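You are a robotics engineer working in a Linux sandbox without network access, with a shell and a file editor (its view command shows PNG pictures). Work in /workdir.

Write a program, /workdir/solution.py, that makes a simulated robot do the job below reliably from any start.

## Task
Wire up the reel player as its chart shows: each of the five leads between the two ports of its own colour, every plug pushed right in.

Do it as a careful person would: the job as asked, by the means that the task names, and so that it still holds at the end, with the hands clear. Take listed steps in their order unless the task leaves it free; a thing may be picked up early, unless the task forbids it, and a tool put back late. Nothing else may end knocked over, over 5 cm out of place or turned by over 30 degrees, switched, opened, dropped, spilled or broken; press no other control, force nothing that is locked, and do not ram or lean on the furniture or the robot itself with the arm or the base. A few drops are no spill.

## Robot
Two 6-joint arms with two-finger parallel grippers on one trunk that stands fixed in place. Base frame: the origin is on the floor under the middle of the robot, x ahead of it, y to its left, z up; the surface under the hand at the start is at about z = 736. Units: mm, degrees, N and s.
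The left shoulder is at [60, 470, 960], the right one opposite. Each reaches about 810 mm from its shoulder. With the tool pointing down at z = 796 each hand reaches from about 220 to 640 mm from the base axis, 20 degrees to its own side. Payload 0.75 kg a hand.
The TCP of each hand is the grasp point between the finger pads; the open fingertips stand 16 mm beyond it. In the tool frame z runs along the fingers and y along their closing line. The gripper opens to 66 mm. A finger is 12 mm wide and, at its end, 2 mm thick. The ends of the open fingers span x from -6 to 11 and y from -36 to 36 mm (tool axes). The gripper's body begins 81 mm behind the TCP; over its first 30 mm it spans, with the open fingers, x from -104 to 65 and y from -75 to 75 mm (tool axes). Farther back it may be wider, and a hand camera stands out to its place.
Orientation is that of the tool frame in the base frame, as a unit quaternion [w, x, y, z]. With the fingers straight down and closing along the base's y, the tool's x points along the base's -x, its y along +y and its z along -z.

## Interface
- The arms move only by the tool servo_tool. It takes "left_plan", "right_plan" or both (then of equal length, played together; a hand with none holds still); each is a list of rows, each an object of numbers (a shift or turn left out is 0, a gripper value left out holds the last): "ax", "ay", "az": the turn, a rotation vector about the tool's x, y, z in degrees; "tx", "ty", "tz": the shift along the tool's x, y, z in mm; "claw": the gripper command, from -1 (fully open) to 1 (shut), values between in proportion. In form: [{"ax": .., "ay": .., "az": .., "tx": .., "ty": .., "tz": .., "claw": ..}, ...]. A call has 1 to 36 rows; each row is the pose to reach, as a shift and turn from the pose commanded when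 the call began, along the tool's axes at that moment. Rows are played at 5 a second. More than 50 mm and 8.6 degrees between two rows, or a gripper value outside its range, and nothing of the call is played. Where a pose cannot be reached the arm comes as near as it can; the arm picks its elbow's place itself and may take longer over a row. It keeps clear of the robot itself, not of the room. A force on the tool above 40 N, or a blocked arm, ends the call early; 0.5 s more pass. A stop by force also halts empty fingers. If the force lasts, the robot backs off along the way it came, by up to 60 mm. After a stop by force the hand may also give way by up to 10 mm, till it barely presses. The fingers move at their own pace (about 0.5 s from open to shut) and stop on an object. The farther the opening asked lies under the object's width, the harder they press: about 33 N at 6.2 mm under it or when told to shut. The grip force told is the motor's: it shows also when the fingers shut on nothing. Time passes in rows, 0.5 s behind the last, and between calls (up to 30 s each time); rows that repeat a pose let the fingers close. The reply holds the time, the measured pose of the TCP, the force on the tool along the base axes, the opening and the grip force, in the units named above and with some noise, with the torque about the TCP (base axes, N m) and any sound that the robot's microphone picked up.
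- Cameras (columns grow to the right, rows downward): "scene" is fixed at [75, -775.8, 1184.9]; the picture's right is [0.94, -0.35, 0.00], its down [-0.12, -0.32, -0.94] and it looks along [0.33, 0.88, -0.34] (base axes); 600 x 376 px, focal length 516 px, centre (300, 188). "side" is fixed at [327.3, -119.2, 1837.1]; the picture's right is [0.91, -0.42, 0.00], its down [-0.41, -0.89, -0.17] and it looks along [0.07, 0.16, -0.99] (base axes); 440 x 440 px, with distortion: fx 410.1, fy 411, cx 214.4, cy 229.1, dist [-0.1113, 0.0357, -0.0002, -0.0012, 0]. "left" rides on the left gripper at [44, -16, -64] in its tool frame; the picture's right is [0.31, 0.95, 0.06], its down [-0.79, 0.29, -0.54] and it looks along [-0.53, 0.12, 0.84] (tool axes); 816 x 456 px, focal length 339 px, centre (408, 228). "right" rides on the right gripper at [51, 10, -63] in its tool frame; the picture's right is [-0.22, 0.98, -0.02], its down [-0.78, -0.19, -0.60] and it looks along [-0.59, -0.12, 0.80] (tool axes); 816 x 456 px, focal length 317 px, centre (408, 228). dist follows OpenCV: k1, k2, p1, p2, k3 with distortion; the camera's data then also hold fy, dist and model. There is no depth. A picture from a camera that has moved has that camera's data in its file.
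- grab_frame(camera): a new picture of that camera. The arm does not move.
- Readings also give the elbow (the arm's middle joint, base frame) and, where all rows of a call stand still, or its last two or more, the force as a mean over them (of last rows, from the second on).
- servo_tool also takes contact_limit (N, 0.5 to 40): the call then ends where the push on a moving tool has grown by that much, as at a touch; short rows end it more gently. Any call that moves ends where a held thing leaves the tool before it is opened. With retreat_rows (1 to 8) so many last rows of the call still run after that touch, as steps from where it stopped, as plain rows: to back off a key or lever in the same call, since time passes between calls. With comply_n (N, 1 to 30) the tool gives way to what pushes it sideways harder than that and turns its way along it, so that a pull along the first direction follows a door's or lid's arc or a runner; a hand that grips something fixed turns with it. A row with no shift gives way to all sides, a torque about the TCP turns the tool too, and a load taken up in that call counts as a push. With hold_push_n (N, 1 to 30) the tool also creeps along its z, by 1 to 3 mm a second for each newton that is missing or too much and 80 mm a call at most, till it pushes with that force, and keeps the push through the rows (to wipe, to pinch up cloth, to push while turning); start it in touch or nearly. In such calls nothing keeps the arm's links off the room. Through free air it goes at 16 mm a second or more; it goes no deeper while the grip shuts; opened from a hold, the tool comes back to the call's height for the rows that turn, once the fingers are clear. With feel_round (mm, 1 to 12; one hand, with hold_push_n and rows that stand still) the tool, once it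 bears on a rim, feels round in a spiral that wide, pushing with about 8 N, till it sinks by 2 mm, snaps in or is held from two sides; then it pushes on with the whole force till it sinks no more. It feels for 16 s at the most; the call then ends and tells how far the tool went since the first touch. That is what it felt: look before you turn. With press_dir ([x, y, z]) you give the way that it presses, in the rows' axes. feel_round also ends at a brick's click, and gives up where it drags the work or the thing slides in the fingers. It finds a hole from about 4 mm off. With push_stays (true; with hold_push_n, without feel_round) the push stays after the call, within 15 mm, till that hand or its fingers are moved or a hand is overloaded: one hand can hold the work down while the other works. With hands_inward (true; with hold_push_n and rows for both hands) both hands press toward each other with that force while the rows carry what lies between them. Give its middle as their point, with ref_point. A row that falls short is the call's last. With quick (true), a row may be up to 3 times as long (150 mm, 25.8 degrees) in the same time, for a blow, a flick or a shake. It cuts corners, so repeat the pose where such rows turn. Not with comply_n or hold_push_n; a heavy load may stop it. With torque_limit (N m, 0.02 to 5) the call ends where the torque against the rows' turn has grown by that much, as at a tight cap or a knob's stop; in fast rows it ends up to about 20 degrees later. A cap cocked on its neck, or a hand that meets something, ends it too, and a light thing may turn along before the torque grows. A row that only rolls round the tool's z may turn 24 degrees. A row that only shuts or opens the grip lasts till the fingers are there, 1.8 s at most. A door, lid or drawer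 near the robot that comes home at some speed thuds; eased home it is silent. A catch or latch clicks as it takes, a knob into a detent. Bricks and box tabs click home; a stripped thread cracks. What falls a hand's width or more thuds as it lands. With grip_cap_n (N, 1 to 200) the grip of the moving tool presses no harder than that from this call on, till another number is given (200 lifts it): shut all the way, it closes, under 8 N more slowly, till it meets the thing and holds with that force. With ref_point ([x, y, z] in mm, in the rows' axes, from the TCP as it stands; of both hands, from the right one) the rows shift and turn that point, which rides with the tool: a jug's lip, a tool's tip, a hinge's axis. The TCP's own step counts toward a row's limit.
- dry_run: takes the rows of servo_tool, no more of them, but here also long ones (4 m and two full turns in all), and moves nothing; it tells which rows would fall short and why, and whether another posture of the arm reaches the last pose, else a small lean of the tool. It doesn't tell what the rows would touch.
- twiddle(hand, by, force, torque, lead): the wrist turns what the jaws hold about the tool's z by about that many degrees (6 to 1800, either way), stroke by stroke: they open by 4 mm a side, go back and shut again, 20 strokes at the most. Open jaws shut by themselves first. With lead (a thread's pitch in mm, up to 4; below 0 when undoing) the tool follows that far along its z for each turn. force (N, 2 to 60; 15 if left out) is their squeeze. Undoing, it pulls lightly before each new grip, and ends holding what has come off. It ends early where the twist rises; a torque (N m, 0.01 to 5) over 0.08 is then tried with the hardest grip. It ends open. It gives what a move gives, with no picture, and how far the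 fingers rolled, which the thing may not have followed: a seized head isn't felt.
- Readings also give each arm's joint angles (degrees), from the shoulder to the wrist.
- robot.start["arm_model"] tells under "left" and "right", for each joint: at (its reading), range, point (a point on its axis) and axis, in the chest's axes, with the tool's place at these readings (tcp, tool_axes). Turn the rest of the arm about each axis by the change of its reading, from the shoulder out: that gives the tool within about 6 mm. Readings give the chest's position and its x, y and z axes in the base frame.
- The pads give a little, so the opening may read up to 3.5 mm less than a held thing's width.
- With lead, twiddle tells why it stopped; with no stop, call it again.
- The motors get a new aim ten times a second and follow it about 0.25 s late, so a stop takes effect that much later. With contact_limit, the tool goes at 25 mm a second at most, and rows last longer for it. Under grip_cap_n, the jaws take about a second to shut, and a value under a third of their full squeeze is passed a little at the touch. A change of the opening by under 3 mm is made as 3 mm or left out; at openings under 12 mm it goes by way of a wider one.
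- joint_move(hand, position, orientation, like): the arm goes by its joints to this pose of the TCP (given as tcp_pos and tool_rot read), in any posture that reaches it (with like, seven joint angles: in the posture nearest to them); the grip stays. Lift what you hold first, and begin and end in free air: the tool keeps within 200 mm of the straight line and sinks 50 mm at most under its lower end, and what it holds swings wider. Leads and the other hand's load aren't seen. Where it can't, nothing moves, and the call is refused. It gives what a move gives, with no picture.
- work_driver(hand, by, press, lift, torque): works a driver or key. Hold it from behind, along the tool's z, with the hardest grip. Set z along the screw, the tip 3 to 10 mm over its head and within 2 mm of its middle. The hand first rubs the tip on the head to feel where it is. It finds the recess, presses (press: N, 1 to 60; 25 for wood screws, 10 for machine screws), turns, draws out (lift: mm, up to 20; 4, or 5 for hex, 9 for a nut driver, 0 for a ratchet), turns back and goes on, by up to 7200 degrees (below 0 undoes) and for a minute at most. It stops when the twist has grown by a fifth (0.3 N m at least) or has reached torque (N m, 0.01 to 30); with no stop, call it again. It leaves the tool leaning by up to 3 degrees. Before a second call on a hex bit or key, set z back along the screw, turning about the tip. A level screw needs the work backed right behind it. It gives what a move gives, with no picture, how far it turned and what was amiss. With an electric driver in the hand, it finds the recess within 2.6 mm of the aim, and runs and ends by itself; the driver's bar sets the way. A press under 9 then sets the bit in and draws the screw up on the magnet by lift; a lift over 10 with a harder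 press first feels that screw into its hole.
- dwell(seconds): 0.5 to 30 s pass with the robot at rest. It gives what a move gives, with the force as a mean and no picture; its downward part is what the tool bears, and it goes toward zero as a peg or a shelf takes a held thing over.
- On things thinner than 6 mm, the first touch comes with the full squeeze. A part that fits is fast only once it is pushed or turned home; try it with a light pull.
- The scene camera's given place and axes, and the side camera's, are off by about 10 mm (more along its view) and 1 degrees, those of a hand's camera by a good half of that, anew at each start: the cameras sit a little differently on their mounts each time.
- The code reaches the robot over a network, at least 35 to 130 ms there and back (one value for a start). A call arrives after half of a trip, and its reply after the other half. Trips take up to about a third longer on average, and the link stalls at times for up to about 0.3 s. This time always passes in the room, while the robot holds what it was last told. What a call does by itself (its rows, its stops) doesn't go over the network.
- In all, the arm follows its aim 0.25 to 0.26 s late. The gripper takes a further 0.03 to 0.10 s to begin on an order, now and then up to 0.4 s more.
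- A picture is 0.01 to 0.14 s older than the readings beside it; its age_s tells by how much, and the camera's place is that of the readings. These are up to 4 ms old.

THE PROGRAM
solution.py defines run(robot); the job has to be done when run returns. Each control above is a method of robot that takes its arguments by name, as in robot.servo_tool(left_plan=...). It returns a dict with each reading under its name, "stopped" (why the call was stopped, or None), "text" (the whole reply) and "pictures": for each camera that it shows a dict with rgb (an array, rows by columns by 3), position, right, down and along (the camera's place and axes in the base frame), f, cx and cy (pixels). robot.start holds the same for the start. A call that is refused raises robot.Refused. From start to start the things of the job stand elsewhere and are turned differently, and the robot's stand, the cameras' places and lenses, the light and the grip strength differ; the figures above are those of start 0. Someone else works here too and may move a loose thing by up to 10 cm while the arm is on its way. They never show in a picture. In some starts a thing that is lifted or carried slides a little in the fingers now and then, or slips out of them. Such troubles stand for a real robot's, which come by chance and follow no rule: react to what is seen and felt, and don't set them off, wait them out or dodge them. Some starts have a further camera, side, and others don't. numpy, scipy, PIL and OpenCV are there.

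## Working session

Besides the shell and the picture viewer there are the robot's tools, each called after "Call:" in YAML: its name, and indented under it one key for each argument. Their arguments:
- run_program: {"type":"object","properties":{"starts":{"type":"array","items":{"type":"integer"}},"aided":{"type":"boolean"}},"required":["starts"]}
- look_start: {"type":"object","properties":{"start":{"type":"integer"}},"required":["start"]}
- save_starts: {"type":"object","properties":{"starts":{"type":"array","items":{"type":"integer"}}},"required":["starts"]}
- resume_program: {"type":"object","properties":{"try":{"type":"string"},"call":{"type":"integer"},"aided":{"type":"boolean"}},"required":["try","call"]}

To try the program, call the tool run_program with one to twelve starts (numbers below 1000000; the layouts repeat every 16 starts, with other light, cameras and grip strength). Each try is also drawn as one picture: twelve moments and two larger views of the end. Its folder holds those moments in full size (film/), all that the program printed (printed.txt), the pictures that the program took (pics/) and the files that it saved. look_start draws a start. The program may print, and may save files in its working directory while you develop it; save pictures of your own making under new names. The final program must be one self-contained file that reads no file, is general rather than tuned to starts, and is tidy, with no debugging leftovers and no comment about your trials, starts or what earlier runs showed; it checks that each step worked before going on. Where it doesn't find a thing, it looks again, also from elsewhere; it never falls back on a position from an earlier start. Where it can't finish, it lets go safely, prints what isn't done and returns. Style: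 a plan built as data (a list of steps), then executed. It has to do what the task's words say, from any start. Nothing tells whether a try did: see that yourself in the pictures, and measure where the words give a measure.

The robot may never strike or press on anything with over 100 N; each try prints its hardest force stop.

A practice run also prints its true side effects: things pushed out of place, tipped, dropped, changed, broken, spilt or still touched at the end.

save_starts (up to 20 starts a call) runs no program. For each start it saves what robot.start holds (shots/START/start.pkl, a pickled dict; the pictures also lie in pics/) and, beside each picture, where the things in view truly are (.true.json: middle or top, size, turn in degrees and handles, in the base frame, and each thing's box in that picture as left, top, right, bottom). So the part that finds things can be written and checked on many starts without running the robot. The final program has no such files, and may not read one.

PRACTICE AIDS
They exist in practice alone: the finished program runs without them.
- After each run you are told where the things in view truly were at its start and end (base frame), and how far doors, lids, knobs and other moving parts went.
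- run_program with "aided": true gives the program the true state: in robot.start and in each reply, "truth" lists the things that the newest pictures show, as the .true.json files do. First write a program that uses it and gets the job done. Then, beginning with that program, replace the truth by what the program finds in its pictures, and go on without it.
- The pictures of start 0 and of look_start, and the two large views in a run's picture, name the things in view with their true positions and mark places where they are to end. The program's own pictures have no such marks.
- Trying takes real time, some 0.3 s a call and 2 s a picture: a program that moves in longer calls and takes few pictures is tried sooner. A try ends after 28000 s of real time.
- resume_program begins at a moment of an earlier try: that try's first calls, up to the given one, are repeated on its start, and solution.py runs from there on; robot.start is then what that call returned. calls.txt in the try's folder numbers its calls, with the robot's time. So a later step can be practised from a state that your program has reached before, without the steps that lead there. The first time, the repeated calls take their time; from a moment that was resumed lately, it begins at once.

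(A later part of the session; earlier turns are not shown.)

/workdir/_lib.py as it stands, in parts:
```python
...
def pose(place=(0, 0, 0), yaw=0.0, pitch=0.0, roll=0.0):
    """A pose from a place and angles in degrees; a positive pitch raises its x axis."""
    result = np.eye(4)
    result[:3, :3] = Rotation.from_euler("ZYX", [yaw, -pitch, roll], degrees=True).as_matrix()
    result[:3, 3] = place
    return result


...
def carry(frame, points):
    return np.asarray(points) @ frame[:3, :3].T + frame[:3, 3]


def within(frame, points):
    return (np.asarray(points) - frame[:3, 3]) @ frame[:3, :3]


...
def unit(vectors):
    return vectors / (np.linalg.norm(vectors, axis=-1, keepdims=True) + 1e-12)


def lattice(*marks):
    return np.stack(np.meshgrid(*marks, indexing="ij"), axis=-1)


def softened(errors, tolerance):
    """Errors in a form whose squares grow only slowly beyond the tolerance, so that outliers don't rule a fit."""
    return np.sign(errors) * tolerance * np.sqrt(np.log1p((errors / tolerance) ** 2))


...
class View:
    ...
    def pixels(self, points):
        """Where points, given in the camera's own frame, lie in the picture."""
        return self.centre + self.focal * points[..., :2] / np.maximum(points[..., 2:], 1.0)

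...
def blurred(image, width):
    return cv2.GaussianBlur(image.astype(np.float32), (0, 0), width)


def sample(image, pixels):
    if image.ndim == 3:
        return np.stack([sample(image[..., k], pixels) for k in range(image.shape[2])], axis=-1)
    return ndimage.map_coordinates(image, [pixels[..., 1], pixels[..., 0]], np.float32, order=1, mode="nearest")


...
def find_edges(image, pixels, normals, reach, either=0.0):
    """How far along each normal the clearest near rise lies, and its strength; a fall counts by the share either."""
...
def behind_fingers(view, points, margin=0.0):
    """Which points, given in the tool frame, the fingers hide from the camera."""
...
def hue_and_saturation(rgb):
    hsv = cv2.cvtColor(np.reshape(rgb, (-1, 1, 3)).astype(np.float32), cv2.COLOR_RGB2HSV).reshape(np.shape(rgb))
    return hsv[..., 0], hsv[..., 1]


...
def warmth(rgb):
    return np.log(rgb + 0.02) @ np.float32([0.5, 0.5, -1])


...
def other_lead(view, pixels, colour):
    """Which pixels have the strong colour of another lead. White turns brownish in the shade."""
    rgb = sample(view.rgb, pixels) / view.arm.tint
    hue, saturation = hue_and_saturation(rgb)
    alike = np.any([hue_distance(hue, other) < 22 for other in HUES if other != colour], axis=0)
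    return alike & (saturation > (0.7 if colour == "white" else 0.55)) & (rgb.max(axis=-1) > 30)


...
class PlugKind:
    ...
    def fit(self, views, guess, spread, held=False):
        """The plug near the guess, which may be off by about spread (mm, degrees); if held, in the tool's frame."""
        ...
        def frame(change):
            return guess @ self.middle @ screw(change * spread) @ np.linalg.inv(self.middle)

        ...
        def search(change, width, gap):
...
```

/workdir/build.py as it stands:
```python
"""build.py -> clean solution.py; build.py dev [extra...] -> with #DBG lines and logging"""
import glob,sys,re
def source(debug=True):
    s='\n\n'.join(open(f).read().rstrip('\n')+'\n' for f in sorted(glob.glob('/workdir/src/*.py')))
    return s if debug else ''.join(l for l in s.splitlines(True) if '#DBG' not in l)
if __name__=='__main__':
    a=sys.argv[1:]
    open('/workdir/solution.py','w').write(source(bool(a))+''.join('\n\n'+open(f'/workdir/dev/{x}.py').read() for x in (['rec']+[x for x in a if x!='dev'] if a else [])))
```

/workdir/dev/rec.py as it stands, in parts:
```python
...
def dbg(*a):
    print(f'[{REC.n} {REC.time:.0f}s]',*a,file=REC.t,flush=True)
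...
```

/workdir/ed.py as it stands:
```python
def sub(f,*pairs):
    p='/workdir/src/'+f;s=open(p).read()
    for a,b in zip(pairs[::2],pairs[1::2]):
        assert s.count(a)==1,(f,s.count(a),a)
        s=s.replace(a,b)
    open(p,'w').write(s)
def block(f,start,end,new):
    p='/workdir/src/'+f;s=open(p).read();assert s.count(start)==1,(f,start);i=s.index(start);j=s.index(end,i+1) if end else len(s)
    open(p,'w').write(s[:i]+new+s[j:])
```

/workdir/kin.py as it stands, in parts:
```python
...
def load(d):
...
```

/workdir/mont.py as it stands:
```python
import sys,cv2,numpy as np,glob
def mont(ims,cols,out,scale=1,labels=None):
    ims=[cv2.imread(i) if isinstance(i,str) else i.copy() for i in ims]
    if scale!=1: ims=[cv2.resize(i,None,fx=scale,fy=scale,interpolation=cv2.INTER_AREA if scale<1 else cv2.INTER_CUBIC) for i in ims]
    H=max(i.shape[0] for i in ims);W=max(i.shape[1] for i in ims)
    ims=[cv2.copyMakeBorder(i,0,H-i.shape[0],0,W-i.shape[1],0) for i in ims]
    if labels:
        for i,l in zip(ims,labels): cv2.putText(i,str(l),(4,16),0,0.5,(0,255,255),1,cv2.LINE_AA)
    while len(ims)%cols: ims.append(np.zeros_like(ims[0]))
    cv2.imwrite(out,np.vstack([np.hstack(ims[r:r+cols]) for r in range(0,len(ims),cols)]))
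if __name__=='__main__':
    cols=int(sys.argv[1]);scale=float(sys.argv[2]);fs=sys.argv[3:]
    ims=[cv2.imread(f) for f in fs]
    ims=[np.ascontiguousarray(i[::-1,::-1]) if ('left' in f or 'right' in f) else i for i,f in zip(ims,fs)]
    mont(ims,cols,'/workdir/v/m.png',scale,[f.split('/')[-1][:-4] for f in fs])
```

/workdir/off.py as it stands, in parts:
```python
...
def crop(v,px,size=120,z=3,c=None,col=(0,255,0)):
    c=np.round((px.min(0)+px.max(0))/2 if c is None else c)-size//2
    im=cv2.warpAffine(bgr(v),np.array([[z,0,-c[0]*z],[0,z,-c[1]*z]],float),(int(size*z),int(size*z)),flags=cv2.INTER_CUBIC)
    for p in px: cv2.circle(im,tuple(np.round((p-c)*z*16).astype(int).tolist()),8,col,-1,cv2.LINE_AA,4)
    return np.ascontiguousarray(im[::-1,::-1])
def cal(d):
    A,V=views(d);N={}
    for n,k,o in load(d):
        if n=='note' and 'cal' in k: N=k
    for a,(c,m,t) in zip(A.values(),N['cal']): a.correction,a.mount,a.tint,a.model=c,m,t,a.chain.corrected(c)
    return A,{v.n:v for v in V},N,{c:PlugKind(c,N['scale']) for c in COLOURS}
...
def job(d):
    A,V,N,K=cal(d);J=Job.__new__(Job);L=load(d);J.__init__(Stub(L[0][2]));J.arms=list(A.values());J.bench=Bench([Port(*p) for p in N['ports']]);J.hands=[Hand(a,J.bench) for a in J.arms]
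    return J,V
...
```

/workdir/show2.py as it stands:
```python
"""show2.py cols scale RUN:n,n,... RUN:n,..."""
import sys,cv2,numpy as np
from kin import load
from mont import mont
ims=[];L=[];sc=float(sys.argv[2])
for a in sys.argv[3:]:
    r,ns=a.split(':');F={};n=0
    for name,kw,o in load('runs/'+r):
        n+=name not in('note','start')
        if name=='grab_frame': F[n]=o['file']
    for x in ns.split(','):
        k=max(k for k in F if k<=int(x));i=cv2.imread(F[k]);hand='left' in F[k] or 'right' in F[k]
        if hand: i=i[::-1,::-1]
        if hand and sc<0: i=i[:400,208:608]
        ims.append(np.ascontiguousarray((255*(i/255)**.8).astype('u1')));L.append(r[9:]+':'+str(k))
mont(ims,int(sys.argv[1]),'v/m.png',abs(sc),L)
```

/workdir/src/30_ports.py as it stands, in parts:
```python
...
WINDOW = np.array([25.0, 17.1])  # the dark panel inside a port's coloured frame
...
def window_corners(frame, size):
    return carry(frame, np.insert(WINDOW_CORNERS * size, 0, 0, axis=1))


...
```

View /workdir/v/m.png

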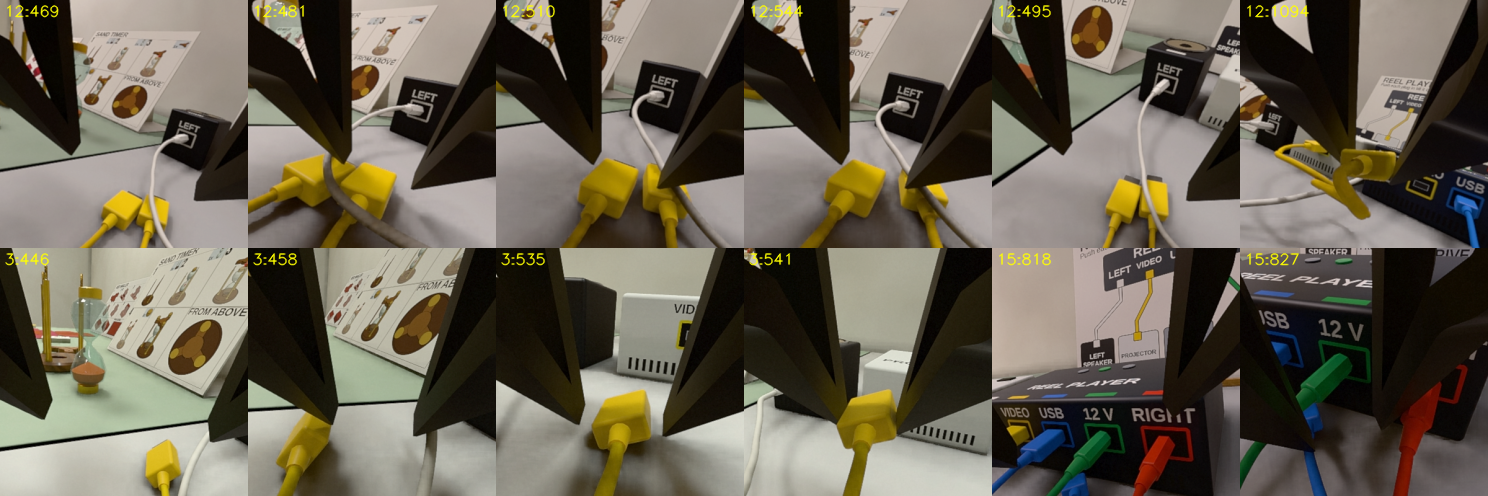

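```bash
cd /workdir && grep -h "seated white" runs/020_start5/dbg.txt | cut -c1-90 | head -8; echo; for d in runs/020*; do grep -h "seated" $d/dbg.txt | sed -E 's/.*seated (.)[a-z]* (.)[a-z]* \[([-0-9.]+).*/\1\3/' | tr '\n' ' ' | cut -c1-230; echo; done; ./lg 020_start3 778 845 | cut -c1-100 | awk 'NR%2==1 || /PRESS|held|seated|shut/' | head -44
```

```text
[274 362s]  seated white left [-2.0 0.7 1.7 -0.3 -0.3 -1.2] 0.65 1.00
[496 625s]  seated white left [-3.1 -0.7 2.5 0.2 0.2 0.0] 0.63 1.00
[518 648s]  seated white left [-2.8 -0.7 2.4 0.2 1.4 -1.2] 0.67 1.00
[540 670s]  seated white left [-2.8 -0.7 2.5 0.2 1.5 -1.0] 0.65 1.00
[1007 1310s]  seated white left [-2.6 -0.8 2.2 0.4 2.3 -1.3] 0.59 1.00
[1034 1337s]  seated white left [-3.4 -0.7 2.7 0.1 1.0 -1.0] 0.68 1.00
[1056 1360s]  seated white left [-2.9 -0.7 2.4 0.1 1.3 -0.6] 0.63 1.00
[1070 1375s]  seated white left [-1.8 0.4 1.2 0.3 1.9 -1.4] 0.62 1.00

b-0.4 w-1.1 y-1.6 w-1.6 y-1.0 g0.0 r0.3 b-2.4 b-0.5 g-1.4 r-7.4 r-1.8 w-1.3 y-1.3 w-0.7 y-1.1 b-1.4 g0.3 r-0.4 b-0.9 g-1.6 

w-0.7 w-1.2 b-0.6 y-0.6 y-0.1 b-1.3 r-6.9 r-1.3 g-0.5 g-1.2 r-2.0 w-0.9 y-0.3 w-0.7 y-0.8 b-1.0 g-1.1 r-0.7 b-1.7 g-1.5 

r-0.4 w-1.3 b-0.4 b-0.8 w-1.2 y-1.1 g-4.3 g-1.1 g-0.6 r-4.4 r0.5 w-1.7 y-1.0 w-0.9 y-1.5 b-1.3 g-1.0 r0.2 b-0.8 g-0.5 r0.3 w-0.9 y-1.0 w-0.7 

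b-0.8 r-0.1 w-0.9 y-0.6 y-0.4 w-0.2 g-0.5 g-1.5 r-3.0 r-0.8 b-1.5 w-0.4 y-0.7 w-0.2 y-0.2 b-0.7 g-0.2 r-0.5 g-1.8 r-0.8 

r-0.4 g-0.7 w-0.3 r-0.5 b-0.4 y-1.5 g-0.5 b-0.2 y-0.9 w-0.1 y-1.3 w-0.6 y-1.2 b-0.7 g-0.2 r0.1 b-0.8 g-1.4 r-0.3 

b-1.9 r-4.4 r-2.3 w-1.3 y-1.3 y-1.1 g-0.1 w-2.4 g-0.2 r-0.4 w-2.4 w-2.6 y-1.2 w-0.6 y-1.5 b-1.1 g-2.9 g-0.4 r-0.2 g-0.6 r-2.0 w-1.4 y-1.0 w-0.3 y-1.2 b-1.3 g-1.3 r0.3 g-0.7 r-2.8 r-1.4 w-2.8 w-2.4 y-0.6 w-1.0 y-1.1 b-1.1 g-0.9 r-0

r0.3 b0.0 b-1.6 w-0.7 y-0.6 y-0.7 w-7.5 w-5.1 w-1.0 g-0.8 g-0.6 r-1.3 w-1.4 y-0.2 w-0.3 y-0.8 b-1.7 g-1.7 r1.0 b-0.8 g-0.5 

r-0.3 w0.2 w-0.8 y-0.9 g-0.7 g-1.3 r-10.0 r-6.3 r-3.2 r-1.3 b-0.3 w-1.5 y-0.4 w-0.3 y-0.7 b-1.8 g-0.8 r-0.3 b-1.3 g-1.3 r-1.9 w-1.0 y-0.4 w-0.3 y-0.6 

b-0.1 w-2.0 y-1.7 y-1.5 w-3.1 w-2.8 w-2.8 r-1.8 r-6.9 r-1.7 g1.3 g-0.7 w-2.6 w-3.4 w-2.9 y-1.7 w-1.8 y-1.3 b-0.2 g0.8 r-1.9 g-1.3 r-1.9 w-2.9 w-3.4 w-3.3 w-3.0 y-1.9 w-1.6 y-1.2 b-0.5 g0.5 r-2.9 r-2.4 g-1.3 r-1.9 w-2.9 w-2.8 w-3.2

w-0.5 w-0.7 b-1.4 y-1.2 y-0.3 b-0.8 r-1.3 r-0.6 g-1.1 g-1.4 r-5.4 r-1.1 w-0.8 y-0.4 w-0.6 y-1.4 b-0.9 g-0.6 r-1.3 b-0.7 g-1.1 

w-0.8 b-0.4 y-0.8 g-0.2 g-1.4 r0.3 y-1.1 w-1.3 b-1.8 r-0.5 w-1.6 y-0.7 w-0.8 y-0.7 b-0.6 g-0.3 b-1.6 g-1.3 r-0.4 

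w-0.8 b-0.8 r-0.9 b-1.3 y-0.8 y-1.5 w-2.7 w-2.0 g-1.1 g-0.2 r-4.3 r-0.3 w-1.6 y-1.2 w-1.2 y-1.0 b-1.3 g-0.9 r0.1 b-0.7 g-0.4 

[784 1020s]  held [1.9 -0.3 -1.1 -0.1 0.9 -2.4] 0.67 0.68 
[787 1023s]  held [2.2 -0.5 -1.3 -0.2 1.4 0.4] 0.81 0.81 
[789 1026s]     0.0 [-1.3 -0.5 -0.1] [0.2 0.0] [-7 -2  2] 
[791 1028s]     4.0 [1.1 -0.7 0.9] [0.1 0.3] [-8 -1  4] 
[793 1030s]     8.0 [1.6 -0.7 0.6] [-0.0 0.0] [-14  -2   3] 
[795 1031s]     12.0 [1.7 -1.0 0.4] [-0.0 -0.1] [-15  -1   0] 
[797 1033s]     16.0 [5.6 -1.0 1.9] [-0.0 0.5] [-19  -2  -1] 
[799 1034s]     19.0 [6.4 -1.3 2.3] [0.1 -0.1] [-22  -1  -2] 
[801 1036s]     25.0 [6.6 -1.3 2.6] [0.4 -0.1] [-33  -3  -2] 
[803 1038s]     31.0 [7.9 -1.7 3.0] [0.1 0.2] [-32  -1  -4] 
[804 1038s]  PRESS red right 15 push 33.0 [-4.1 -1.5 3.3] False
[814 1048s]  seated red right [-10.0 1.3 0.7 -3.1 1.4 -1.7] 0.85 1.00
[819 1056s]  shut 9.6 -1.7 [0.8 0.0 -0.1 0.0 0.7 -3.5]
[822 1058s]  held [1.5 -0.2 -0.7 -0.0 1.9 0.5] 0.79 0.83 
[824 1061s]     0.0 [-1.2 -0.7 -0.3] [-0.1 -0.1] [-9 -2  3] 
[826 1063s]     4.0 [-0.1 0.0 0.4] [0.2 -0.1] [-10  -2   2] 
[828 1064s]     8.0 [1.8 0.2 0.6] [0.4 0.0] [-14  -2  -1] 
[830 1066s]     10.0 [4.5 0.2 0.6] [0.3 0.2] [-16  -2  -1] 
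[832 1067s]     14.0 [5.6 0.1 1.5] [0.1 0.0] [-21  -1  -2] 
[834 1069s]     20.0 [6.2 0.1 1.3] [0.2 -0.0] [-26  -2  -2] 
[836 1070s]     26.0 [6.7 -0.1 1.5] [0.3 0.0] [-29  -1  -2] 
[838 1072s]     32.0 [8.1 -0.4 2.2] [0.1 0.2] [-37  -4  -2] 
[838 1072s]  PRESS red right 15 push 31.0 [-4.4 -0.4 2.2] False
[839 1073s]     0.0 [8.0 0.4 2.3] [0.1 -0.0] [-7 -2  5] 
```

```bash
cd /workdir && export OPENBLAS_NUM_THREADS=1 && ./lg 020_start10 900 950 | cut -c1-90 | grep -v astride; for d in runs/020*; do grep -h "PRESS.*True" $d/dbg.txt | sed -E 's/.*PRESS (.)[a-z]* (.)[a-z]* ([0-9]+) push ([0-9]+).*/\1\2\3:\4/' | tr '\n' ' ' | cut -c1-230; echo; done;  python3 show2.py 4 -0.9 020_start10:921,924,946,949
```

```text
[900 1144s]  held [0.8 0.3 -2.8 -0.1 0.9 0.4] 0.87 0.87 
[903 1148s]  held [1.0 0.3 -2.7 0.1 1.5 0.1] 0.91 0.91 
[905 1151s]     0.0 [-1.0 -0.2 -1.5] [0.2 -0.0] [-9 -8  4] 
[906 1152s]     2.0 [-0.7 -0.6 -1.4] [0.2 -0.1] [-6 -5  0] 
[907 1152s]     4.0 [-0.3 -0.5 -1.2] [-0.0 -0.4] [-10  -8  -2] 
[908 1153s]     6.0 [-0.1 -0.5 -1.1] [-0.6 -0.3] [-9 -2 -1] 
[909 1154s]     8.0 [1.1 -0.1 -1.3] [0.1 0.1] [-14  -6   1] 
[910 1155s]     10.0 [1.4 -0.1 -1.4] [0.3 -0.4] [-16  -6  -1] 
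[911 1155s]     12.0 [1.4 -0.4 -0.8] [-0.1 -0.3] [-14  -2  -4] 
[912 1156s]     14.0 [2.4 -0.0 -0.7] [0.1 -0.3] [-18  -4  -2] 
[913 1157s]     16.0 [2.9 -0.0 -0.7] [0.3 -0.0] [-18  -2   0] 
[914 1158s]     16.0 [3.9 -0.2 -1.0] [0.0 -0.0] [-22  -7   1] 
[915 1158s]     17.0 [5.2 -0.0 -0.7] [-0.2 0.1] [-18  -1   3] 
[916 1159s]     18.0 [6.9 -0.2 -0.7] [0.5 0.2] [-19  -3   0] click
[917 1160s]     17.0 [7.0 -0.1 -0.7] [0.1 -0.2] [-23  -9   2] click
[917 1160s]  PRESS blue right 35 push 17.0 [-1.7 -0.1 -0.7] True
[918 1161s]     0.0 [6.8 0.3 -0.5] [-0.0 -0.1] [-8 -8  3] click
[927 1170s]  seated blue right [-2.4 -0.1 1.1 -0.2 2.5 0.8] 0.82 1.00
[932 1178s]  shut 15.4 -0.6 [0.3 0.0 0.2 0.0 2.9 0.0]
[933 1180s]     5 [6.1 -0.3 0.9] [0.1 -0.2] [-18 -11   7] 
[934 1181s]     8 [6.3 -0.4 0.9] [-0.7 -0.3] [-18  -7   7] 
[935 1182s]     11 [7.0 -0.2 0.8] [-0.4 -0.2] [-17  -3   6] 
[936 1183s]     14 [7.0 -0.3 0.9] [-0.3 -0.1] [-22  -7   3] 
[937 1183s]     17 [7.1 -0.3 0.8] [-0.2 -0.3] [-25  -6   4] 
[938 1184s]     20 [7.2 -0.4 0.7] [-0.2 -0.2] [-28  -6   2] 
[939 1185s]     23 [7.2 -0.4 0.7] [-0.1 -0.2] [-30  -7   3] 
[939 1185s]  PRESS blue right 35 push 24 [-1.4 -0.4 0.7] False
[940 1186s]     0.0 [7.0 0.3 1.0] [0.0 -0.0] [ 1  1 -1] 
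[949 1195s]  seated blue right [-0.5 0.3 0.9 0.4 0.8 1.0] 0.78 1.00
[949 1195s] STEP 8 plug the green lea
br45:23 wl35:11 yl35:15 wl20:18 yl35:19 gr10:20 rr35:17 br35:17 rr15:23 

wl15:12 wl20:8 bl35:16 yl15:18 yl15:17 br35:14 rr35:19 gr30:14 gr25:15 

rr35:20 wl25:14 br35:13 br30:23 wl20:19 yl30:18 gr35:19 gr20:16 rr15:6 yl50:12 

bl40:17 wl35:21 yl10:15 yl25:18 gr35:15 gr30:20 rr20:19 br35:15 

rr15:20 gr15:10 wl35:18 rr10:15 br35:18 yl20:14 gr35:14 br30:17 yl35:22 wl20:16 

br45:17 rr20:17 wl25:22 yl35:13 yl35:21 gr30:21 wl20:15 gr30:18 

rr40:16 br45:12 bl35:22 wl35:23 yl25:15 yl30:19 wl15:29 gr30:8 gr30:19 rr25:14 

rr35:13 wl35:19 wl20:14 yl35:9 gr15:20 gr20:29 rr15:29 br35:23 yl35:13 br30:18 

bl35:20 wl35:27 yl35:15 yl25:19 wl20:10 rr40:20 rr20:18 gr35:17 gr35:16 

wl15:20 wl25:13 yl30:14 yl15:21 br35:12 rr50:16 gr35:9 gr30:11 rr25:12 

wl15:20 bl35:21 yl30:15 gl25:21 gr35:13 rr30:10 yl25:15 wl15:18 br35:10 

wl35:11 br30:15 rr35:16 br40:12 yl35:14 yl35:16 wl20:23 gr30:18 gr20:21 rr15:13 
```

View /workdir/v/m.png

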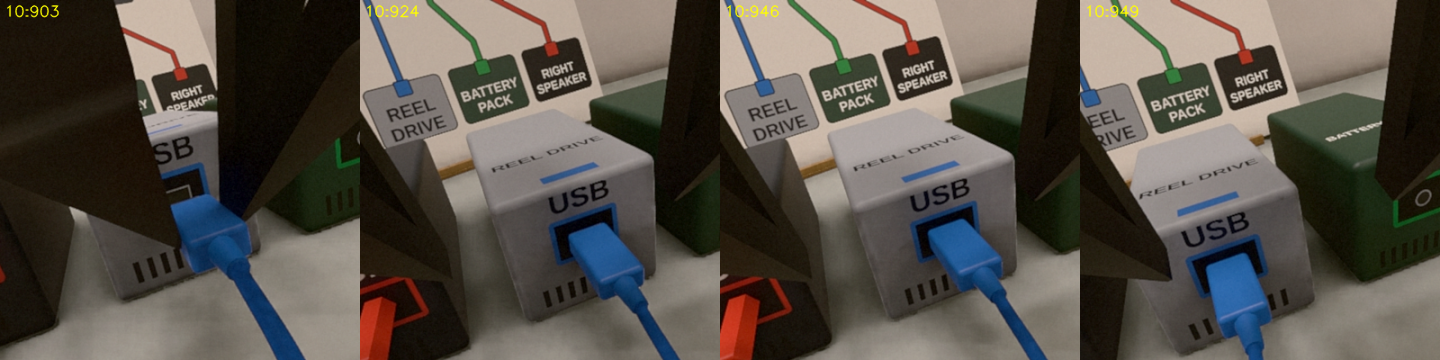

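```bash
cd /workdir && export OPENBLAS_NUM_THREADS=1 && ls runs/020_start10 && sed -n 30,105p src/30_ports.py && sed -n 32,90p src/35_calibration.py | tail -22 && cat > d11.py <<'E'
from off import *
ims=[];L=[]
for r,i,ns in(('020_start10',7,(924,927,946,949)),('020_start5',0,(493,496)),('020_start8',0,(630,633,650,653))):
    J,V=job('runs/'+r);p=J.bench.ports[i]
    for n in ns:
        n=max(k for k in V if k<=n);v=V[n];px=v.pixels(within(v.camera,window_corners(p.frame,WINDOW*J.bench.scale)));ims.append(crop(v,px,100,3,c=v.pixels(within(v.camera,carry(p.frame,(-10,0,0))))));L.append(n)
mont(ims,5,'v/m.png',1,L)
E
python3 d11.py
```

```text
calls.txt
dbg.txt
film
film.png
log.pkl
pics
printed.txt
solution.py
def window_corners(frame, size):
    return carry(frame, np.insert(WINDOW_CORNERS * size, 0, 0, axis=1))


def dark_quadrangles(bright):
    for level in np.geomspace(16, 150, 14):
        contours, tree = cv2.findContours((bright > level).astype(np.uint8), cv2.RETR_CCOMP, cv2.CHAIN_APPROX_SIMPLE)
        for contour, links in zip(contours, tree[0] if contours else ()):
            if links[3] >= 0 and (area := cv2.contourArea(contour)) > 120:
                corners = cv2.approxPolyDP(cv2.convexHull(contour), 0.16 * np.sqrt(area), True)
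                if len(corners) == 4 and 0.88 < area / cv2.contourArea(corners) < 1.25:
                    yield corners[:, 0].astype(float)


def sharpen_quadrangle(bright, corners, reaches=(2.5, 1.5)):
    """The corners moved onto the straight edges round a dark panel, or None where there are no such edges."""
    for reach in reaches:
        lines = []
        for first, second in zip(corners, np.roll(corners, -1, axis=0)):
            parts = np.linspace(0.15, 0.85, 15)
            normal = unit((second - first)[::-1] * [1, -1])
            normal *= np.sign(normal @ (first - corners.mean(axis=0)))
            shift, strength = find_edges(bright, first + np.outer(parts, second - first), np.tile(normal, (15, 1)), reach)
            line = np.polyfit(parts, shift, 1)
            if strength.min() < 2 or np.std(np.polyval(line, parts) - shift) > 0.45:
                return None
            lines.append(np.cross([*(first + line[1] * normal), 1], [*(second + line.sum() * normal), 1]))
        crossings = np.cross(np.roll(lines, 1, axis=0), lines)
        corners = crossings[:, :2] / crossings[:, 2:]
    return corners


@dataclass
class Sighting:
    """A port in one picture."""
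    view: View
    corners: np.ndarray
    colour: str
    place: np.ndarray


def place_window(view, corners):
    """Orders the corners and finds where an upright window that looks like this would stand."""
    camera = view.camera
    rays = view.rays(corners) @ camera[:3, :3].T
    if np.linalg.det(rays[:3]) > 0:
        corners, rays = corners[::-1], rays[::-1]
    for turn in range(4):
        across = np.cross(np.eye(3), np.roll(rays, turn, axis=0)[:, None])
        system = np.concatenate([across, across[:, :, :2] * WINDOW_CORNERS[:, :1, None]], axis=2).reshape(12, 5)
        target = -(across[:, :, 2] * WINDOW_CORNERS[:, 1:] * WINDOW[1]).ravel()
        solution = np.linalg.lstsq(system, target, rcond=None)[0]
        width = np.linalg.norm(solution[3:]) / WINDOW[0]
        ahead = solution[:3] @ rays[0] > 40 and solution[4] > abs(solution[3])
        if ahead and 0.7 < width < 1.4 and np.linalg.norm(system @ solution - target) < 4:
            return np.roll(corners, turn, axis=0), camera[:3, 3] + solution[:3] / np.sqrt(width)
    return None, None


def sight_ports(view):
    """All ports whose frames show whole in the picture."""
    bright = blurred(view.rgb.max(axis=2), 0.7)
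    sightings = []
    for corners in dark_quadrangles(bright):
        if any(np.linalg.norm(corners.mean(axis=0) - known.corners.mean(axis=0)) < 8 for known in sightings):
            continue
        corners = sharpen_quadrangle(bright, corners)
        if corners is None or not view.shows(corners).all():
            continue
        corners, place = place_window(view, corners)
        if corners is None or abs(place[2] - 775) > 60:
            continue
        spokes = (corners + np.roll(corners, 1, axis=0)) / 2 - corners.mean(axis=0)
        frame = sample(view.rgb, corners.mean(axis=0) + 1.11 * spokes).mean(axis=0)
        sightings.append(Sighting(view, corners, name_colour(frame / view.arm.tint), place))
    return sightings
    values = np.concatenate([arm.correction / CORRECTION_SPREAD for arm in arms]
                            + [angles(ports[0].frame)[:1], WINDOW] + [port.frame[:3, 3] for port in ports])
    for tolerance in tolerances:
        values = least_squares(misfit, values, args=[tolerance], x_scale="jac", ftol=1e-5, max_nfev=40).x
    corrections, places, yaw, _ = unpack(values)
    for arm, correction in zip(arms, corrections):
        arm.correction, arm.model = correction, arm.chain.corrected(correction)
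    for port, place in zip(ports, places):
        port.frame = pose(place, yaw)
    shifts = np.linalg.norm(errors(values).mean(axis=1), axis=1)
    return np.array([np.median(shifts[port_of == k]) for k in range(len(ports))])


def refined_frame(port, sightings, scale):
    """A port's frame as near sightings show it."""
    def misfit(shift):
        corners = window_corners(port.frame @ pose(shift), WINDOW * scale)
        error = np.array([seen.view.pixels(within(seen.view.camera, corners)) - seen.corners for seen in sightings])
        common = error.mean(axis=1, keepdims=True)
        return np.r_[softened(np.r_[common.ravel() / 0.3, (error - common).ravel() / 0.6], 3), shift / 1.0]

    return port.frame @ pose(least_squares(misfit, np.zeros(3)).x)
```

View /workdir/v/m.png

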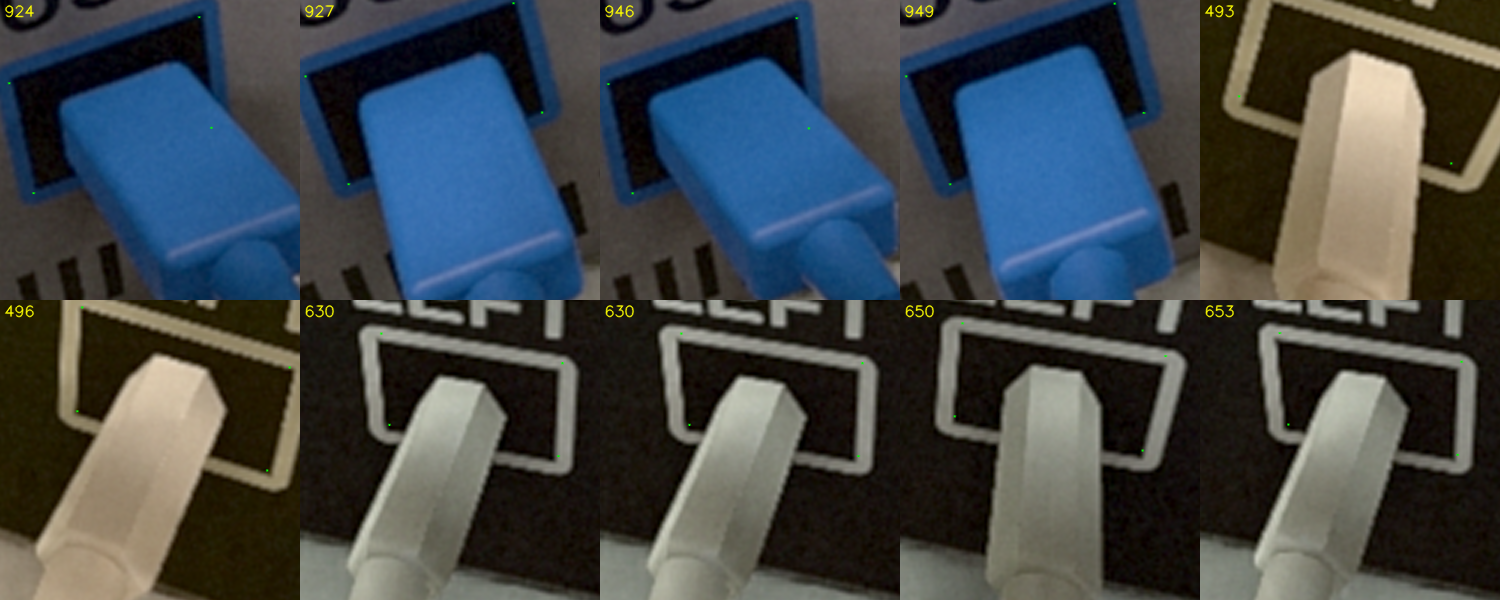

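```bash
cd /workdir && export OPENBLAS_NUM_THREADS=1 && cat >> src/35_calibration.py <<'E'


def frame_behind_plug(port, views, scale):
    """A port's frame from the upper edge and the sides of its window, which show beside a plug in it."""
    corners = window_corners(pose(), WINDOW * scale)
    points = np.vstack([np.linspace(corners[k - 1], corners[k], 16)[2:-2] for k in range(3)])
    brights, shift = [blurred(view.rgb.max(axis=2), 0.7) for view in views], np.zeros(3)

    def pixels(shift, points=points):
        return np.array([view.pixels(within(view.camera, carry(port.frame, points + shift))) for view in views])

    sides = np.diff(pixels(shift, np.roll(corners, 1, axis=0)), axis=1)
    normals = np.repeat(unit(sides[..., ::-1] * [1, -1]), 12, axis=1)
    for reach in (9, 4, 2):
        found, strength = np.moveaxis([find_edges(*edge, reach) for edge in zip(brights, pixels(shift), normals)], 1, 0)
        seen, weights = pixels(shift) + found[..., None] * normals, np.clip(strength / 5, 0, 1)
        shift = least_squares(lambda shift: np.r_[
            softened((weights * ((pixels(shift) - seen) * normals).sum(axis=2)).ravel(), reach / 4), shift], shift).x
    return port.frame @ pose(shift)
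E
cat > d12.py <<'E'
from off import *
import re
def seats(d):
    for l in open(d+'/dbg.txt'):
        if m:=re.search(r'STEP (\d) ',l): i=int(m[1])
        if m:=re.match(r'\[(\d+).*seated.*?\[([-\d.]+)',l): yield i,int(m[1]),float(m[2])
if __name__=='__main__':
  for d in sys.argv[1:]:
    d='runs/'+d;J,V=job(d);R={}
    for i,n,x in seats(d):
        if len(R.get(i,()))>4: continue
        p=J.bench.ports[i];K=J.bench.kinds[p.colour];vs=[V[max(k for k in V if k<n)],V[n]]
        F=frame_behind_plug(p,vs,J.bench.scale)
        m=K.fit(vs,F@pose((x if x<-3.5 else 0,0,0)),(2,.1,.1,20 if K.round else 2,1,1))
        R.setdefault(i,[]).append('%.1f'%within(F,m.frame[:3,3])[0])
    print(d[9:],' | '.join('%s '%J.bench.ports[i].colour[0]+' '.join(R[i]) for i in sorted(R)))
E
(python3 d12.py 020_start{10,5,8,12,13,14} &  python3 d12.py 020_start{3,6,7,11,15,16}; wait)
```

```text
start3 w 4.1 5.1 2.6 | y 3.9 3.8 | w 1.5 4.2 4.1 | y -3.4 -3.1 3.5 | b -3.7 | g -2.7 4.9 | r -1.5 -1.8 | b -3.5 -3.5 | g -0.3 -1.7 | r -10.7 -6.0 -2.8 -1.2 -1.3
start6 w -1.6 1.1 | y 3.8 4.0 | w 1.7 1.5 | y 5.2 -2.3 | b 6.0 5.9 | g -1.6 4.6 | r 5.3 5.9 -0.9 | b 6.2 5.8 | g -2.7 4.6 | r -7.3 5.3
start7 w 1.5 1.5 | y -2.7 5.1 | w 2.7 -2.3 | y -2.9 -3.0 | b -3.3 -3.0 | g -1.4 -3.7 | r -3.2 | b -3.9 -4.5 | g -1.8 -4.2 | r -2.8 -0.4
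start11 w -2.0 -2.8 | y -2.6 -2.7 | w -3.9 -1.3 | y -4.1 -3.5 | b -3.2 -3.3 | g -4.0 -2.6 | r -8.8 -3.0 -1.8 | b -4.2 -3.9 | g -2.6 -1.3 | r -2.8
start15 w 4.1 1.5 1.8 1.6 1.9 | y 3.8 3.7 3.8 3.8 | w 1.4 2.1 2.0 5.1 | y 3.6 3.7 3.5 3.6 | b 5.2 5.1 5.5 5.5 | g -1.6 -5.2 -1.6 -3.0 -3.3 | r -1.6 5.2 5.2 5.3 | g -1.6 -2.9 -2.6 -2.8 | r -4.3 -1.7 -3.6 4.4 4.6
start16 w -8.3 -2.9 -2.0 -1.0 | y 3.8 3.8 | w -2.4 -1.9 | y 5.3 4.0 | b -3.8 -3.0 | g -1.3 -3.5 | r -2.7 -1.1 | b 4.5 4.7 | g -3.8 -3.7 | r -2.6
start10 w -2.3 -3.2 | y 4.5 4.4 | w -4.6 -4.1 | y -3.1 -3.5 | b -4.1 -3.5 | g -1.1 -2.9 | r -3.1 -2.8 | b -5.3 -3.4 -3.4 | g -2.9 -2.1 | r -7.9 4.2
start5 w 1.9 4.2 4.4 4.4 2.0 | y -3.8 3.9 4.1 3.7 | w 4.5 2.8 4.5 2.6 | y -3.7 5.6 5.5 5.6 | b -2.2 -3.0 -2.6 -2.1 | g -2.1 -1.9 -2.4 -2.5 | r -0.6 -1.4 -1.9 -0.9 1.2 | g -1.2 -1.4 -1.0 -1.1 | r -7.5 0.5 -2.5 -2.4 -2.4
start8 w 3.8 -2.1 1.8 | y -3.2 -3.2 | w 2.0 -3.6 | y -2.6 -2.8 | b 6.0 5.8 | g -1.6 -2.0 | r -0.2 -0.8 | b -3.6 5.4 | g -1.1 4.6 | r -6.4 4.4
start12 w -0.7 2.0 -1.3 | y 3.7 3.7 3.9 | w 2.1 -4.5 -4.9 | y 4.0 | b -3.3 -3.1 | g -5.6 -3.3 -3.0 | r -3.1 -3.1 | b -3.1 -3.3 | g -2.9 4.3 | r -5.9 -2.9 -2.6
start13 w -2.0 -1.8 | y 3.7 3.8 | w -2.1 2.3 | y 3.9 4.0 | b -4.1 -3.6 | g -3.7 -3.2 | r -2.4 -2.1 | b -4.7 | g -2.1 -4.3 | r -3.5 -2.9 -2.0
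start14 w 5.5 | y -4.1 4.0 | w 4.5 4.9 | y 3.7 3.8 | b -4.8 -4.6 | g -4.0 -3.9 | r -2.0 -2.9 | b 5.8 5.5 | g -1.5 -2.2 | r -1.3 -1.8
```

```bash
cd /workdir && export OPENBLAS_NUM_THREADS=1 && sed -i 's/normals = np.repeat(unit(sides\[..., ::-1\] \* \[1, -1\]), 12, axis=1)/normals = np.repeat(unit(sides[..., ::-1] * [-1, 1]), 12, axis=1)/' src/35_calibration.py && (python3 d12.py 020_start{10,5,8,12,13,14} & sleep 2; python3 d12.py 020_start{3,6,7,11,15,16}; wait)
```

```text
start10 w 0.0 -0.3 | y -0.3 -0.1 | w -0.5 -0.5 | y -0.4 -0.6 | b -1.0 -0.8 | g 0.2 -0.2 | r 0.1 -0.0 | b -1.9 -0.3 -0.2 | g 0.1 -0.6 | r -5.7 0.1
start5 w 0.2 -0.3 -0.2 -0.4 -0.1 | y -1.1 -0.9 -0.8 -0.8 | w -0.4 -1.0 -1.0 -1.1 | y -1.4 -1.5 -1.6 -1.7 | b -0.2 -0.5 -0.4 -0.2 | g -0.6 -0.1 -0.2 -0.2 | r 0.2 -0.3 -5.3 -5.4 -5.9 | g 0.1 0.2 0.2 0.0 | r -5.4 0.1 -4.6 -0.1 -0.1
start8 w -1.2 -0.3 -0.2 | y -0.7 -0.7 | w -0.2 -0.4 | y -0.3 -0.5 | b -1.3 -0.9 | g 0.5 -0.1 | r 0.3 0.1 | b -0.6 -0.3 | g 0.7 0.3 | r -3.9 -0.1
start12 w -0.3 -0.3 -0.5 | y -1.1 -1.1 -0.5 | w 0.0 -0.5 -0.7 | y -1.0 | b -0.6 -0.4 | g -3.1 -0.7 -1.0 | r -0.0 -0.0 | b -0.3 -0.5 | g -0.5 -0.7 | r -5.2 -0.0 -0.0
start13 w 0.0 0.0 | y -1.3 -0.9 | w 0.2 -0.5 | y -0.3 -0.5 | b -1.2 -0.8 | g -0.5 -0.5 | r 0.2 0.0 | b -0.7 | g -0.4 -0.6 | r -2.2 -0.1 -0.0
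start14 w -0.1 | y -1.3 -0.6 | w -0.0 -0.5 | y -0.7 -0.6 | b -1.6 -1.3 | g -0.7 -0.7 | r 0.4 -0.2 | b -0.3 -0.3 | g -0.4 -0.6 | r 0.2 -0.1
start3 w -0.3 -0.3 -0.3 | y -0.0 -0.1 | w -0.1 -0.4 -0.4 | y -1.0 -0.9 -0.9 | b -0.8 | g 0.4 -0.4 | r 0.1 -0.0 | b -0.4 -0.4 | g 0.4 -0.0 | r -8.3 -4.1 -0.7 -0.1 -0.1
start6 w 0.0 -0.2 | y -0.0 0.0 | w -0.3 -0.4 | y -0.3 -0.3 | b -1.1 -0.9 | g -0.7 -0.5 | r -1.5 -0.4 -0.1 | b -0.4 -0.5 | g -0.6 -0.6 | r -4.2 -0.3
start7 w -1.0 -0.9 | y -0.3 -0.4 | w -0.1 -0.4 | y -0.5 -0.5 | b -0.4 -0.5 | g 0.7 -0.5 | r -0.2 | b -1.1 -1.6 | g -0.9 -1.3 | r 0.0 0.1
start11 w -0.8 -0.9 | y -0.1 -0.0 | w -0.4 -0.7 | y -1.1 -0.7 | b -0.4 -0.7 | g -0.1 -0.2 | r -6.2 0.5 0.2 | b -0.8 -0.5 | g -0.1 0.1 | r -1.2
start15 w 0.2 0.2 -0.0 -0.2 0.1 | y -0.1 -0.2 -0.3 -0.2 | w 0.4 -0.2 -0.5 -0.3 | y -0.3 -0.4 -0.4 -0.3 | b 0.5 -0.8 -0.9 -0.8 | g -0.3 -2.3 0.1 -0.3 -0.4 | r -0.5 -0.1 -0.2 -0.2 | g 0.1 -0.1 -0.1 -0.1 | r -3.5 -1.0 -1.4 -1.3 0.0
start16 w -6.6 -4.4 -0.0 0.1 | y -0.1 -0.4 | w 0.1 -0.4 | y -0.5 -0.4 | b -1.1 -0.7 | g 0.2 -0.1 | r 0.1 -0.1 | b -0.2 -0.2 | g -1.0 -0.3 | r -0.3
```

```bash
cd /workdir && export OPENBLAS_NUM_THREADS=1 && cat > d13.py <<'E'
from d12 import *
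d='runs/020_start5';J,V=job(d);ims=[];L=[]
for i,n,x in seats(d):
    if i in (6,9) and n<1320:
        p=J.bench.ports[i];K=J.bench.kinds[p.colour];vs=[V[max(k for k in V if k<n)],V[n]]
        F=frame_behind_plug(p,vs,J.bench.scale);m=K.fit(vs,F@pose((x if x<-3.5 else 0,0,0)),(2,.1,.1,20 if K.round else 2,1,1))
        print(i,n,within(p.frame,F[:3,3]),within(F,m.frame[:3,3]),'%.2f'%m.support)
        v=vs[0];ims.append(crop(v,v.pixels(within(v.camera,window_corners(F,WINDOW*J.bench.scale))),110,2));L.append(n)
mont(ims,7,'v/m.png',1,L)
E
python3 d13.py
```

```text
6 608 [-1.99  0.68 -0.98] [0.16 0.09 0.01] 0.93
9 682 [-1.45  0.38 -0.92] [-5.42  0.14 -0.  ] 0.90
9 705 [-1.67  0.47 -0.91] [ 0.14  0.1  -0.03] 0.90
6 1097 [-1.96  0.66 -1.11] [-0.25  0.08  0.16] 0.88
9 1165 [-0.18  0.16  2.62] [-4.59  0.52 -0.69] 0.35
6 1281 [-0.13  0.08  2.52] [-5.29  0.27 -0.39] 0.37
6 1303 [-0.26  0.11  2.39] [-5.44  0.17 -0.41] 0.40
```

View /workdir/v/m.png

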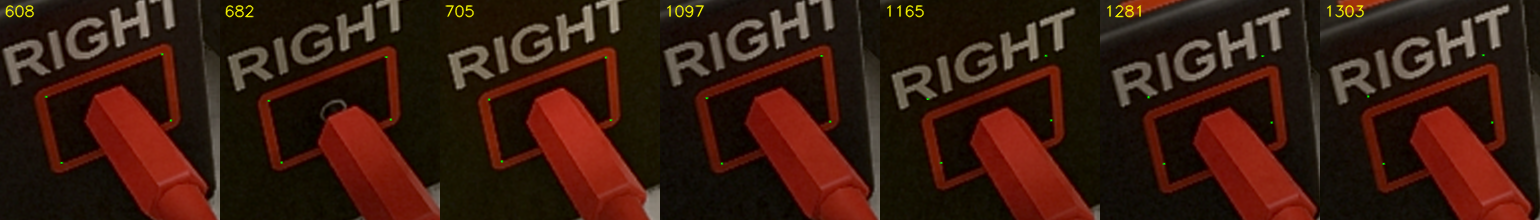

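```bash
cd /workdir && export OPENBLAS_NUM_THREADS=1 && cat > e.py <<'E'
from ed import *
block('35_calibration.py','def frame_behind_plug',None,'''def frame_behind_plug(port, views, images, scale):
    """A port's frame from the top and the sides of its window, in pictures that are bright where they have its colour."""
    corners, shift = window_corners(pose(), WINDOW * scale), np.zeros(3)
    points = np.vstack([np.linspace(corners[k - 1], corners[k], 16)[2:-2] for k in range(3)])

    def pixels(points):
        return np.array([view.pixels(within(view.camera, carry(port.frame, points))) for view in views])

    def misfit(shift):
        gaps = ((pixels(points + shift) - seen) * normals).sum(axis=2)
        return np.r_[softened(np.clip(strength / 5, 0, 1) * gaps, reach / 4).ravel(), shift]

    sides = np.diff(pixels(np.roll(corners, 1, axis=0)), axis=1)
    normals = np.repeat(unit(sides[..., ::-1] * [-1, 1]), 12, axis=1)
    for reach, inward in ((12, 3), (4, 0), (2, 0)):
        starts = pixels(points + shift) - inward * normals
        found, strength = np.moveaxis([find_edges(*edges, reach) for edges in zip(images, starts, normals)], 1, 0)
        seen = starts + found[..., None] * normals
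        shift = least_squares(misfit, shift).x
    return port.frame @ pose(shift)
''')
E
python3 e.py; sed -i 's/frame_behind_plug(p,vs,J/frame_behind_plug(p,vs,[-K.edge_image(v) for v in vs],J/' d12.py; python3 d12.py 020_start{5,3,15}; for a in "11 562 582" "5 652 673" ; do set -- $a; ./lg 020_start$1 $2 $3 | cut -c1-80 | sed -E 's/ [0-9]+s\] */] /'; done
```

```text
start5 w 0.2 -0.3 -0.2 -0.4 -0.1 | y -1.1 -0.9 -0.9 -0.9 | w -0.3 -1.0 -1.1 -1.1 | y -1.4 -1.5 -1.6 -1.7 | b -0.2 -0.5 -0.4 -0.2 | g -0.5 -0.0 -0.2 -0.2 | r 0.2 -0.3 -0.2 -0.4 -0.1 | g 0.1 0.2 0.2 0.0 | r -5.4 0.1 -0.1 -0.1 -0.1
start3 w -0.3 -0.3 -0.3 | y -0.1 -0.1 | w -0.1 -0.4 -0.4 | y -1.0 -0.9 -0.9 | b -0.8 | g 0.4 -0.5 | r 0.1 -0.0 | b -0.5 -0.4 | g 0.4 -0.0 | r -8.3 -4.1 -0.6 -0.1 -0.1
start15 w 0.4 0.4 0.2 0.1 0.2 | y 0.0 -0.1 -0.2 -0.2 | w 0.5 -0.1 -0.4 -0.2 | y -0.2 -0.3 -0.3 -0.3 | b 0.6 -0.8 -0.9 -0.8 | g -0.3 -2.3 0.1 -0.4 -0.4 | r -0.5 -0.1 -0.2 -0.2 | g 0.0 -0.1 -0.1 -0.1 | r -3.5 -1.0 -1.4 -1.3 0.0
[564] held [0.9 -0.4 -1.7 0.6 2.3 -0.9] 0.78 0.78 
[566] 0.0 [-0.5 -0.6 0.5] [-0.0 -0.3] [-12  -8   2] 
[567] 2.0 [1.7 -1.3 0.9] [-0.1 -0.0] [-10  -5   2] 
[568] 4.0 [2.8 -0.5 0.3] [0.2 -0.1] [-14  -7   1] 
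[569] 5 [3.0 -0.4 0.3] [0.2 -0.2] [-8  0  0] 
[570] 8 [3.9 -0.1 -0.0] [0.4 0.0] [-15  -6  -2] 
[571] 9 [4.7 -0.2 -0.2] [0.3 0.0] [-17  -4   0] 
[572] 10 [5.4 -0.2 -0.3] [-0.0 0.1] [-20  -7  -2] 
[573] 13 [5.9 -0.2 -0.2] [0.4 0.0] [-18  -4  -2] 
[574] 16 [7.0 -0.4 0.0] [-0.1 -0.0] [-26  -7  -4] 
[575] 17 [7.8 -0.5 0.1] [-0.1 -0.0] [-25  -6  -2] 
[576] 18 [9.0 -0.2 0.3] [0.1 0.0] [-29  -7  -3] 
[577] 19 [9.0 -0.1 0.2] [0.3 -0.2] [-30  -7  -2] 
[578] 22 [9.0 -0.1 0.3] [0.2 -0.1] [-29  -9  -2] 
[579] 25 [9.1 0.0 0.3] [0.1 -0.1] [-31 -12  -5] 
[580] 28 [9.2 0.1 0.3] [0.1 -0.1] [-33 -15  -2] 
[581] 31 [9.3 0.2 0.4] [0.1 -0.2] [-31 -15  -4] 
[581] PRESS red right 20 push 32 [-4.3 0.2 0.4] False
[582] 0.0 [9.5 -0.0 0.6] [-0.2 0.2] [15 11 -5] 
[653] held [0.2 -0.3 -1.9 -0.1 3.3 -1.4] 0.78 0.78 
[656] held [0.2 -0.3 -1.9 -0.1 3.6 -1.0] 0.85 0.85 
[658] 0.0 [-0.5 -0.1 0.0] [-0.4 0.1] [-8 -4  2] 
[659] 2.0 [1.7 -0.8 0.7] [-0.1 -0.1] [-10  -4   3] 
[660] 4.0 [2.9 -0.2 0.5] [-0.2 0.0] [-10  -4   1] 
[661] 5 [3.9 -0.4 0.3] [-0.0 -0.1] [-12  -5   0] 
[662] 6 [4.6 -0.3 0.3] [-0.0 -0.2] [-16  -6   1] 
[663] 9 [5.3 -0.3 0.3] [-0.0 -0.3] [-16  -4   0] 
[664] 12 [6.2 -0.2 0.4] [0.0 -0.2] [-19  -5   0] 
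[665] 13 [7.2 -0.2 0.2] [0.1 -0.3] [-24  -7   0] 
[666] 14 [7.3 -0.2 0.1] [0.1 -0.3] [-23  -4   2] 
[667] 17 [7.5 -0.2 0.1] [-0.0 -0.2] [-28  -6   2] 
[668] 20 [8.1 -0.2 0.3] [0.1 -0.2] [-27  -4   1] 
[669] 23 [8.5 -0.2 0.2] [0.3 -0.2] [-30  -4   0] 
[670] 26 [8.5 -0.4 0.1] [0.0 -0.1] [-34  -3   0] 
[671] 29 [8.6 -0.3 0.1] [0.3 -0.2] [-37  -4  -3] 
[672] 32 [8.6 -0.3 0.1] [0.3 -0.2] [-38  -3  -3] 
[672] PRESS red right 20 push 33 [-4.2 -0.3 0.1] False
[673] 0.0 [8.5 -0.2 0.1] [-0.0 0.2] [5 4 2] 
```

```bash
cd /workdir && export OPENBLAS_NUM_THREADS=1 && cat > d7.py <<'E'
from off import *
def helds(d):
    A,V,N,K=cal(d);n=0
    for name,kw,o in load(d):
        n+=name not in('note','start')
        if name=='note' and 'held' in kw: yield n,V[n],K[kw['held'][0]],kw['held'][1]
def covered(view,kind,held):
    points=carry(held,lattice(np.linspace(2-kind.length,-3,16),np.linspace(-.3,.3,5)*kind.width,[.45*kind.height]))
    px=view.pixels(within(view.arm.mount,points));seen=~behind_fingers(view,points)
    o=other_lead(view,px,kind.colour)&seen
    rgb=sample(view.rgb,px)/view.arm.tint;h,s=hue_and_saturation(rgb);g=(s<(.5 if kind.colour=='yellow' else .25))&(warmth(rgb/150)>0)&seen&(kind.colour!='white')&(rgb.max(-1)>30)
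    return o.mean(),g.mean()
if __name__=='__main__':
  for d in sorted(glob.glob('runs/019*')+glob.glob('runs/020*')):
    out=[]
    for n,v,k,H in helds(d):
        c=covered(v,k,H)
        if sum(c)>.04: out.append('%d%s:%.2f/%.2f'%(n,k.colour[0],*c))
    print(d[5:],*out)
E
python3 d7.py | sed 's/0\.00/0/g'
```

```text
019_start0 888r:0.17/0 891r:0.17/0 897r:0.10/0 903r:0.15/0 909r:0.11/0 915r:0.19/0 921r:0.10/0 927r:0.11/0 933r:0.10/0 979r:0.20/0 982r:0.17/0 988r:0.16/0 994r:0.11/0 1000r:0.17/0 1006r:0.09/0 1012r:0.11/0 1018r:0.09/0 1024r:0.15/0 1072r:0.23/0 1075r:0.20/0 1081r:0.16/0 1087r:0.21/0 1093r:0.19/0 1099r:0.17/0 1105r:0.17/0 1111r:0.15/0 1117r:0.14/0
019_start2 460w:0.35/0 463w:0.36/0 469w:0.36/0 475w:0.36/0 481w:0.38/0 487w:0.38/0 493w:0.36/0 499w:0.36/0 505w:0.36/0
019_start4 191w:0.06/0 254w:0.07/0 257w:0.06/0 1032g:0.54/0 1035g:0.47/0 1041g:0.49/0 1047g:0.50/0 1053g:0.49/0 1059g:0.49/0 1065g:0.47/0 1071g:0.47/0 1077g:0.47/0
019_start9 561y:0/0.21 564y:0/0.26 570y:0/0.33 576y:0/0.30 588y:0/0.29 600y:0/0.34 612y:0/0.31 618y:0/0.31 624y:0/0.23
020_start10 586y:0/0.36 822r:0/0.05 827r:0/0.05
020_start11
020_start12 836r:0/0.05 1006y:0/0.46
020_start13 862b:0.05/0
020_start14 794w:0.89/0
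020_start15
020_start16 853r:0.20/0
020_start3 130r:0/0.06
020_start5 474w:0.05/0 576r:0/0.05
020_start6
020_start7 133w:0.05/0
020_start8 275r:0/0.05
```

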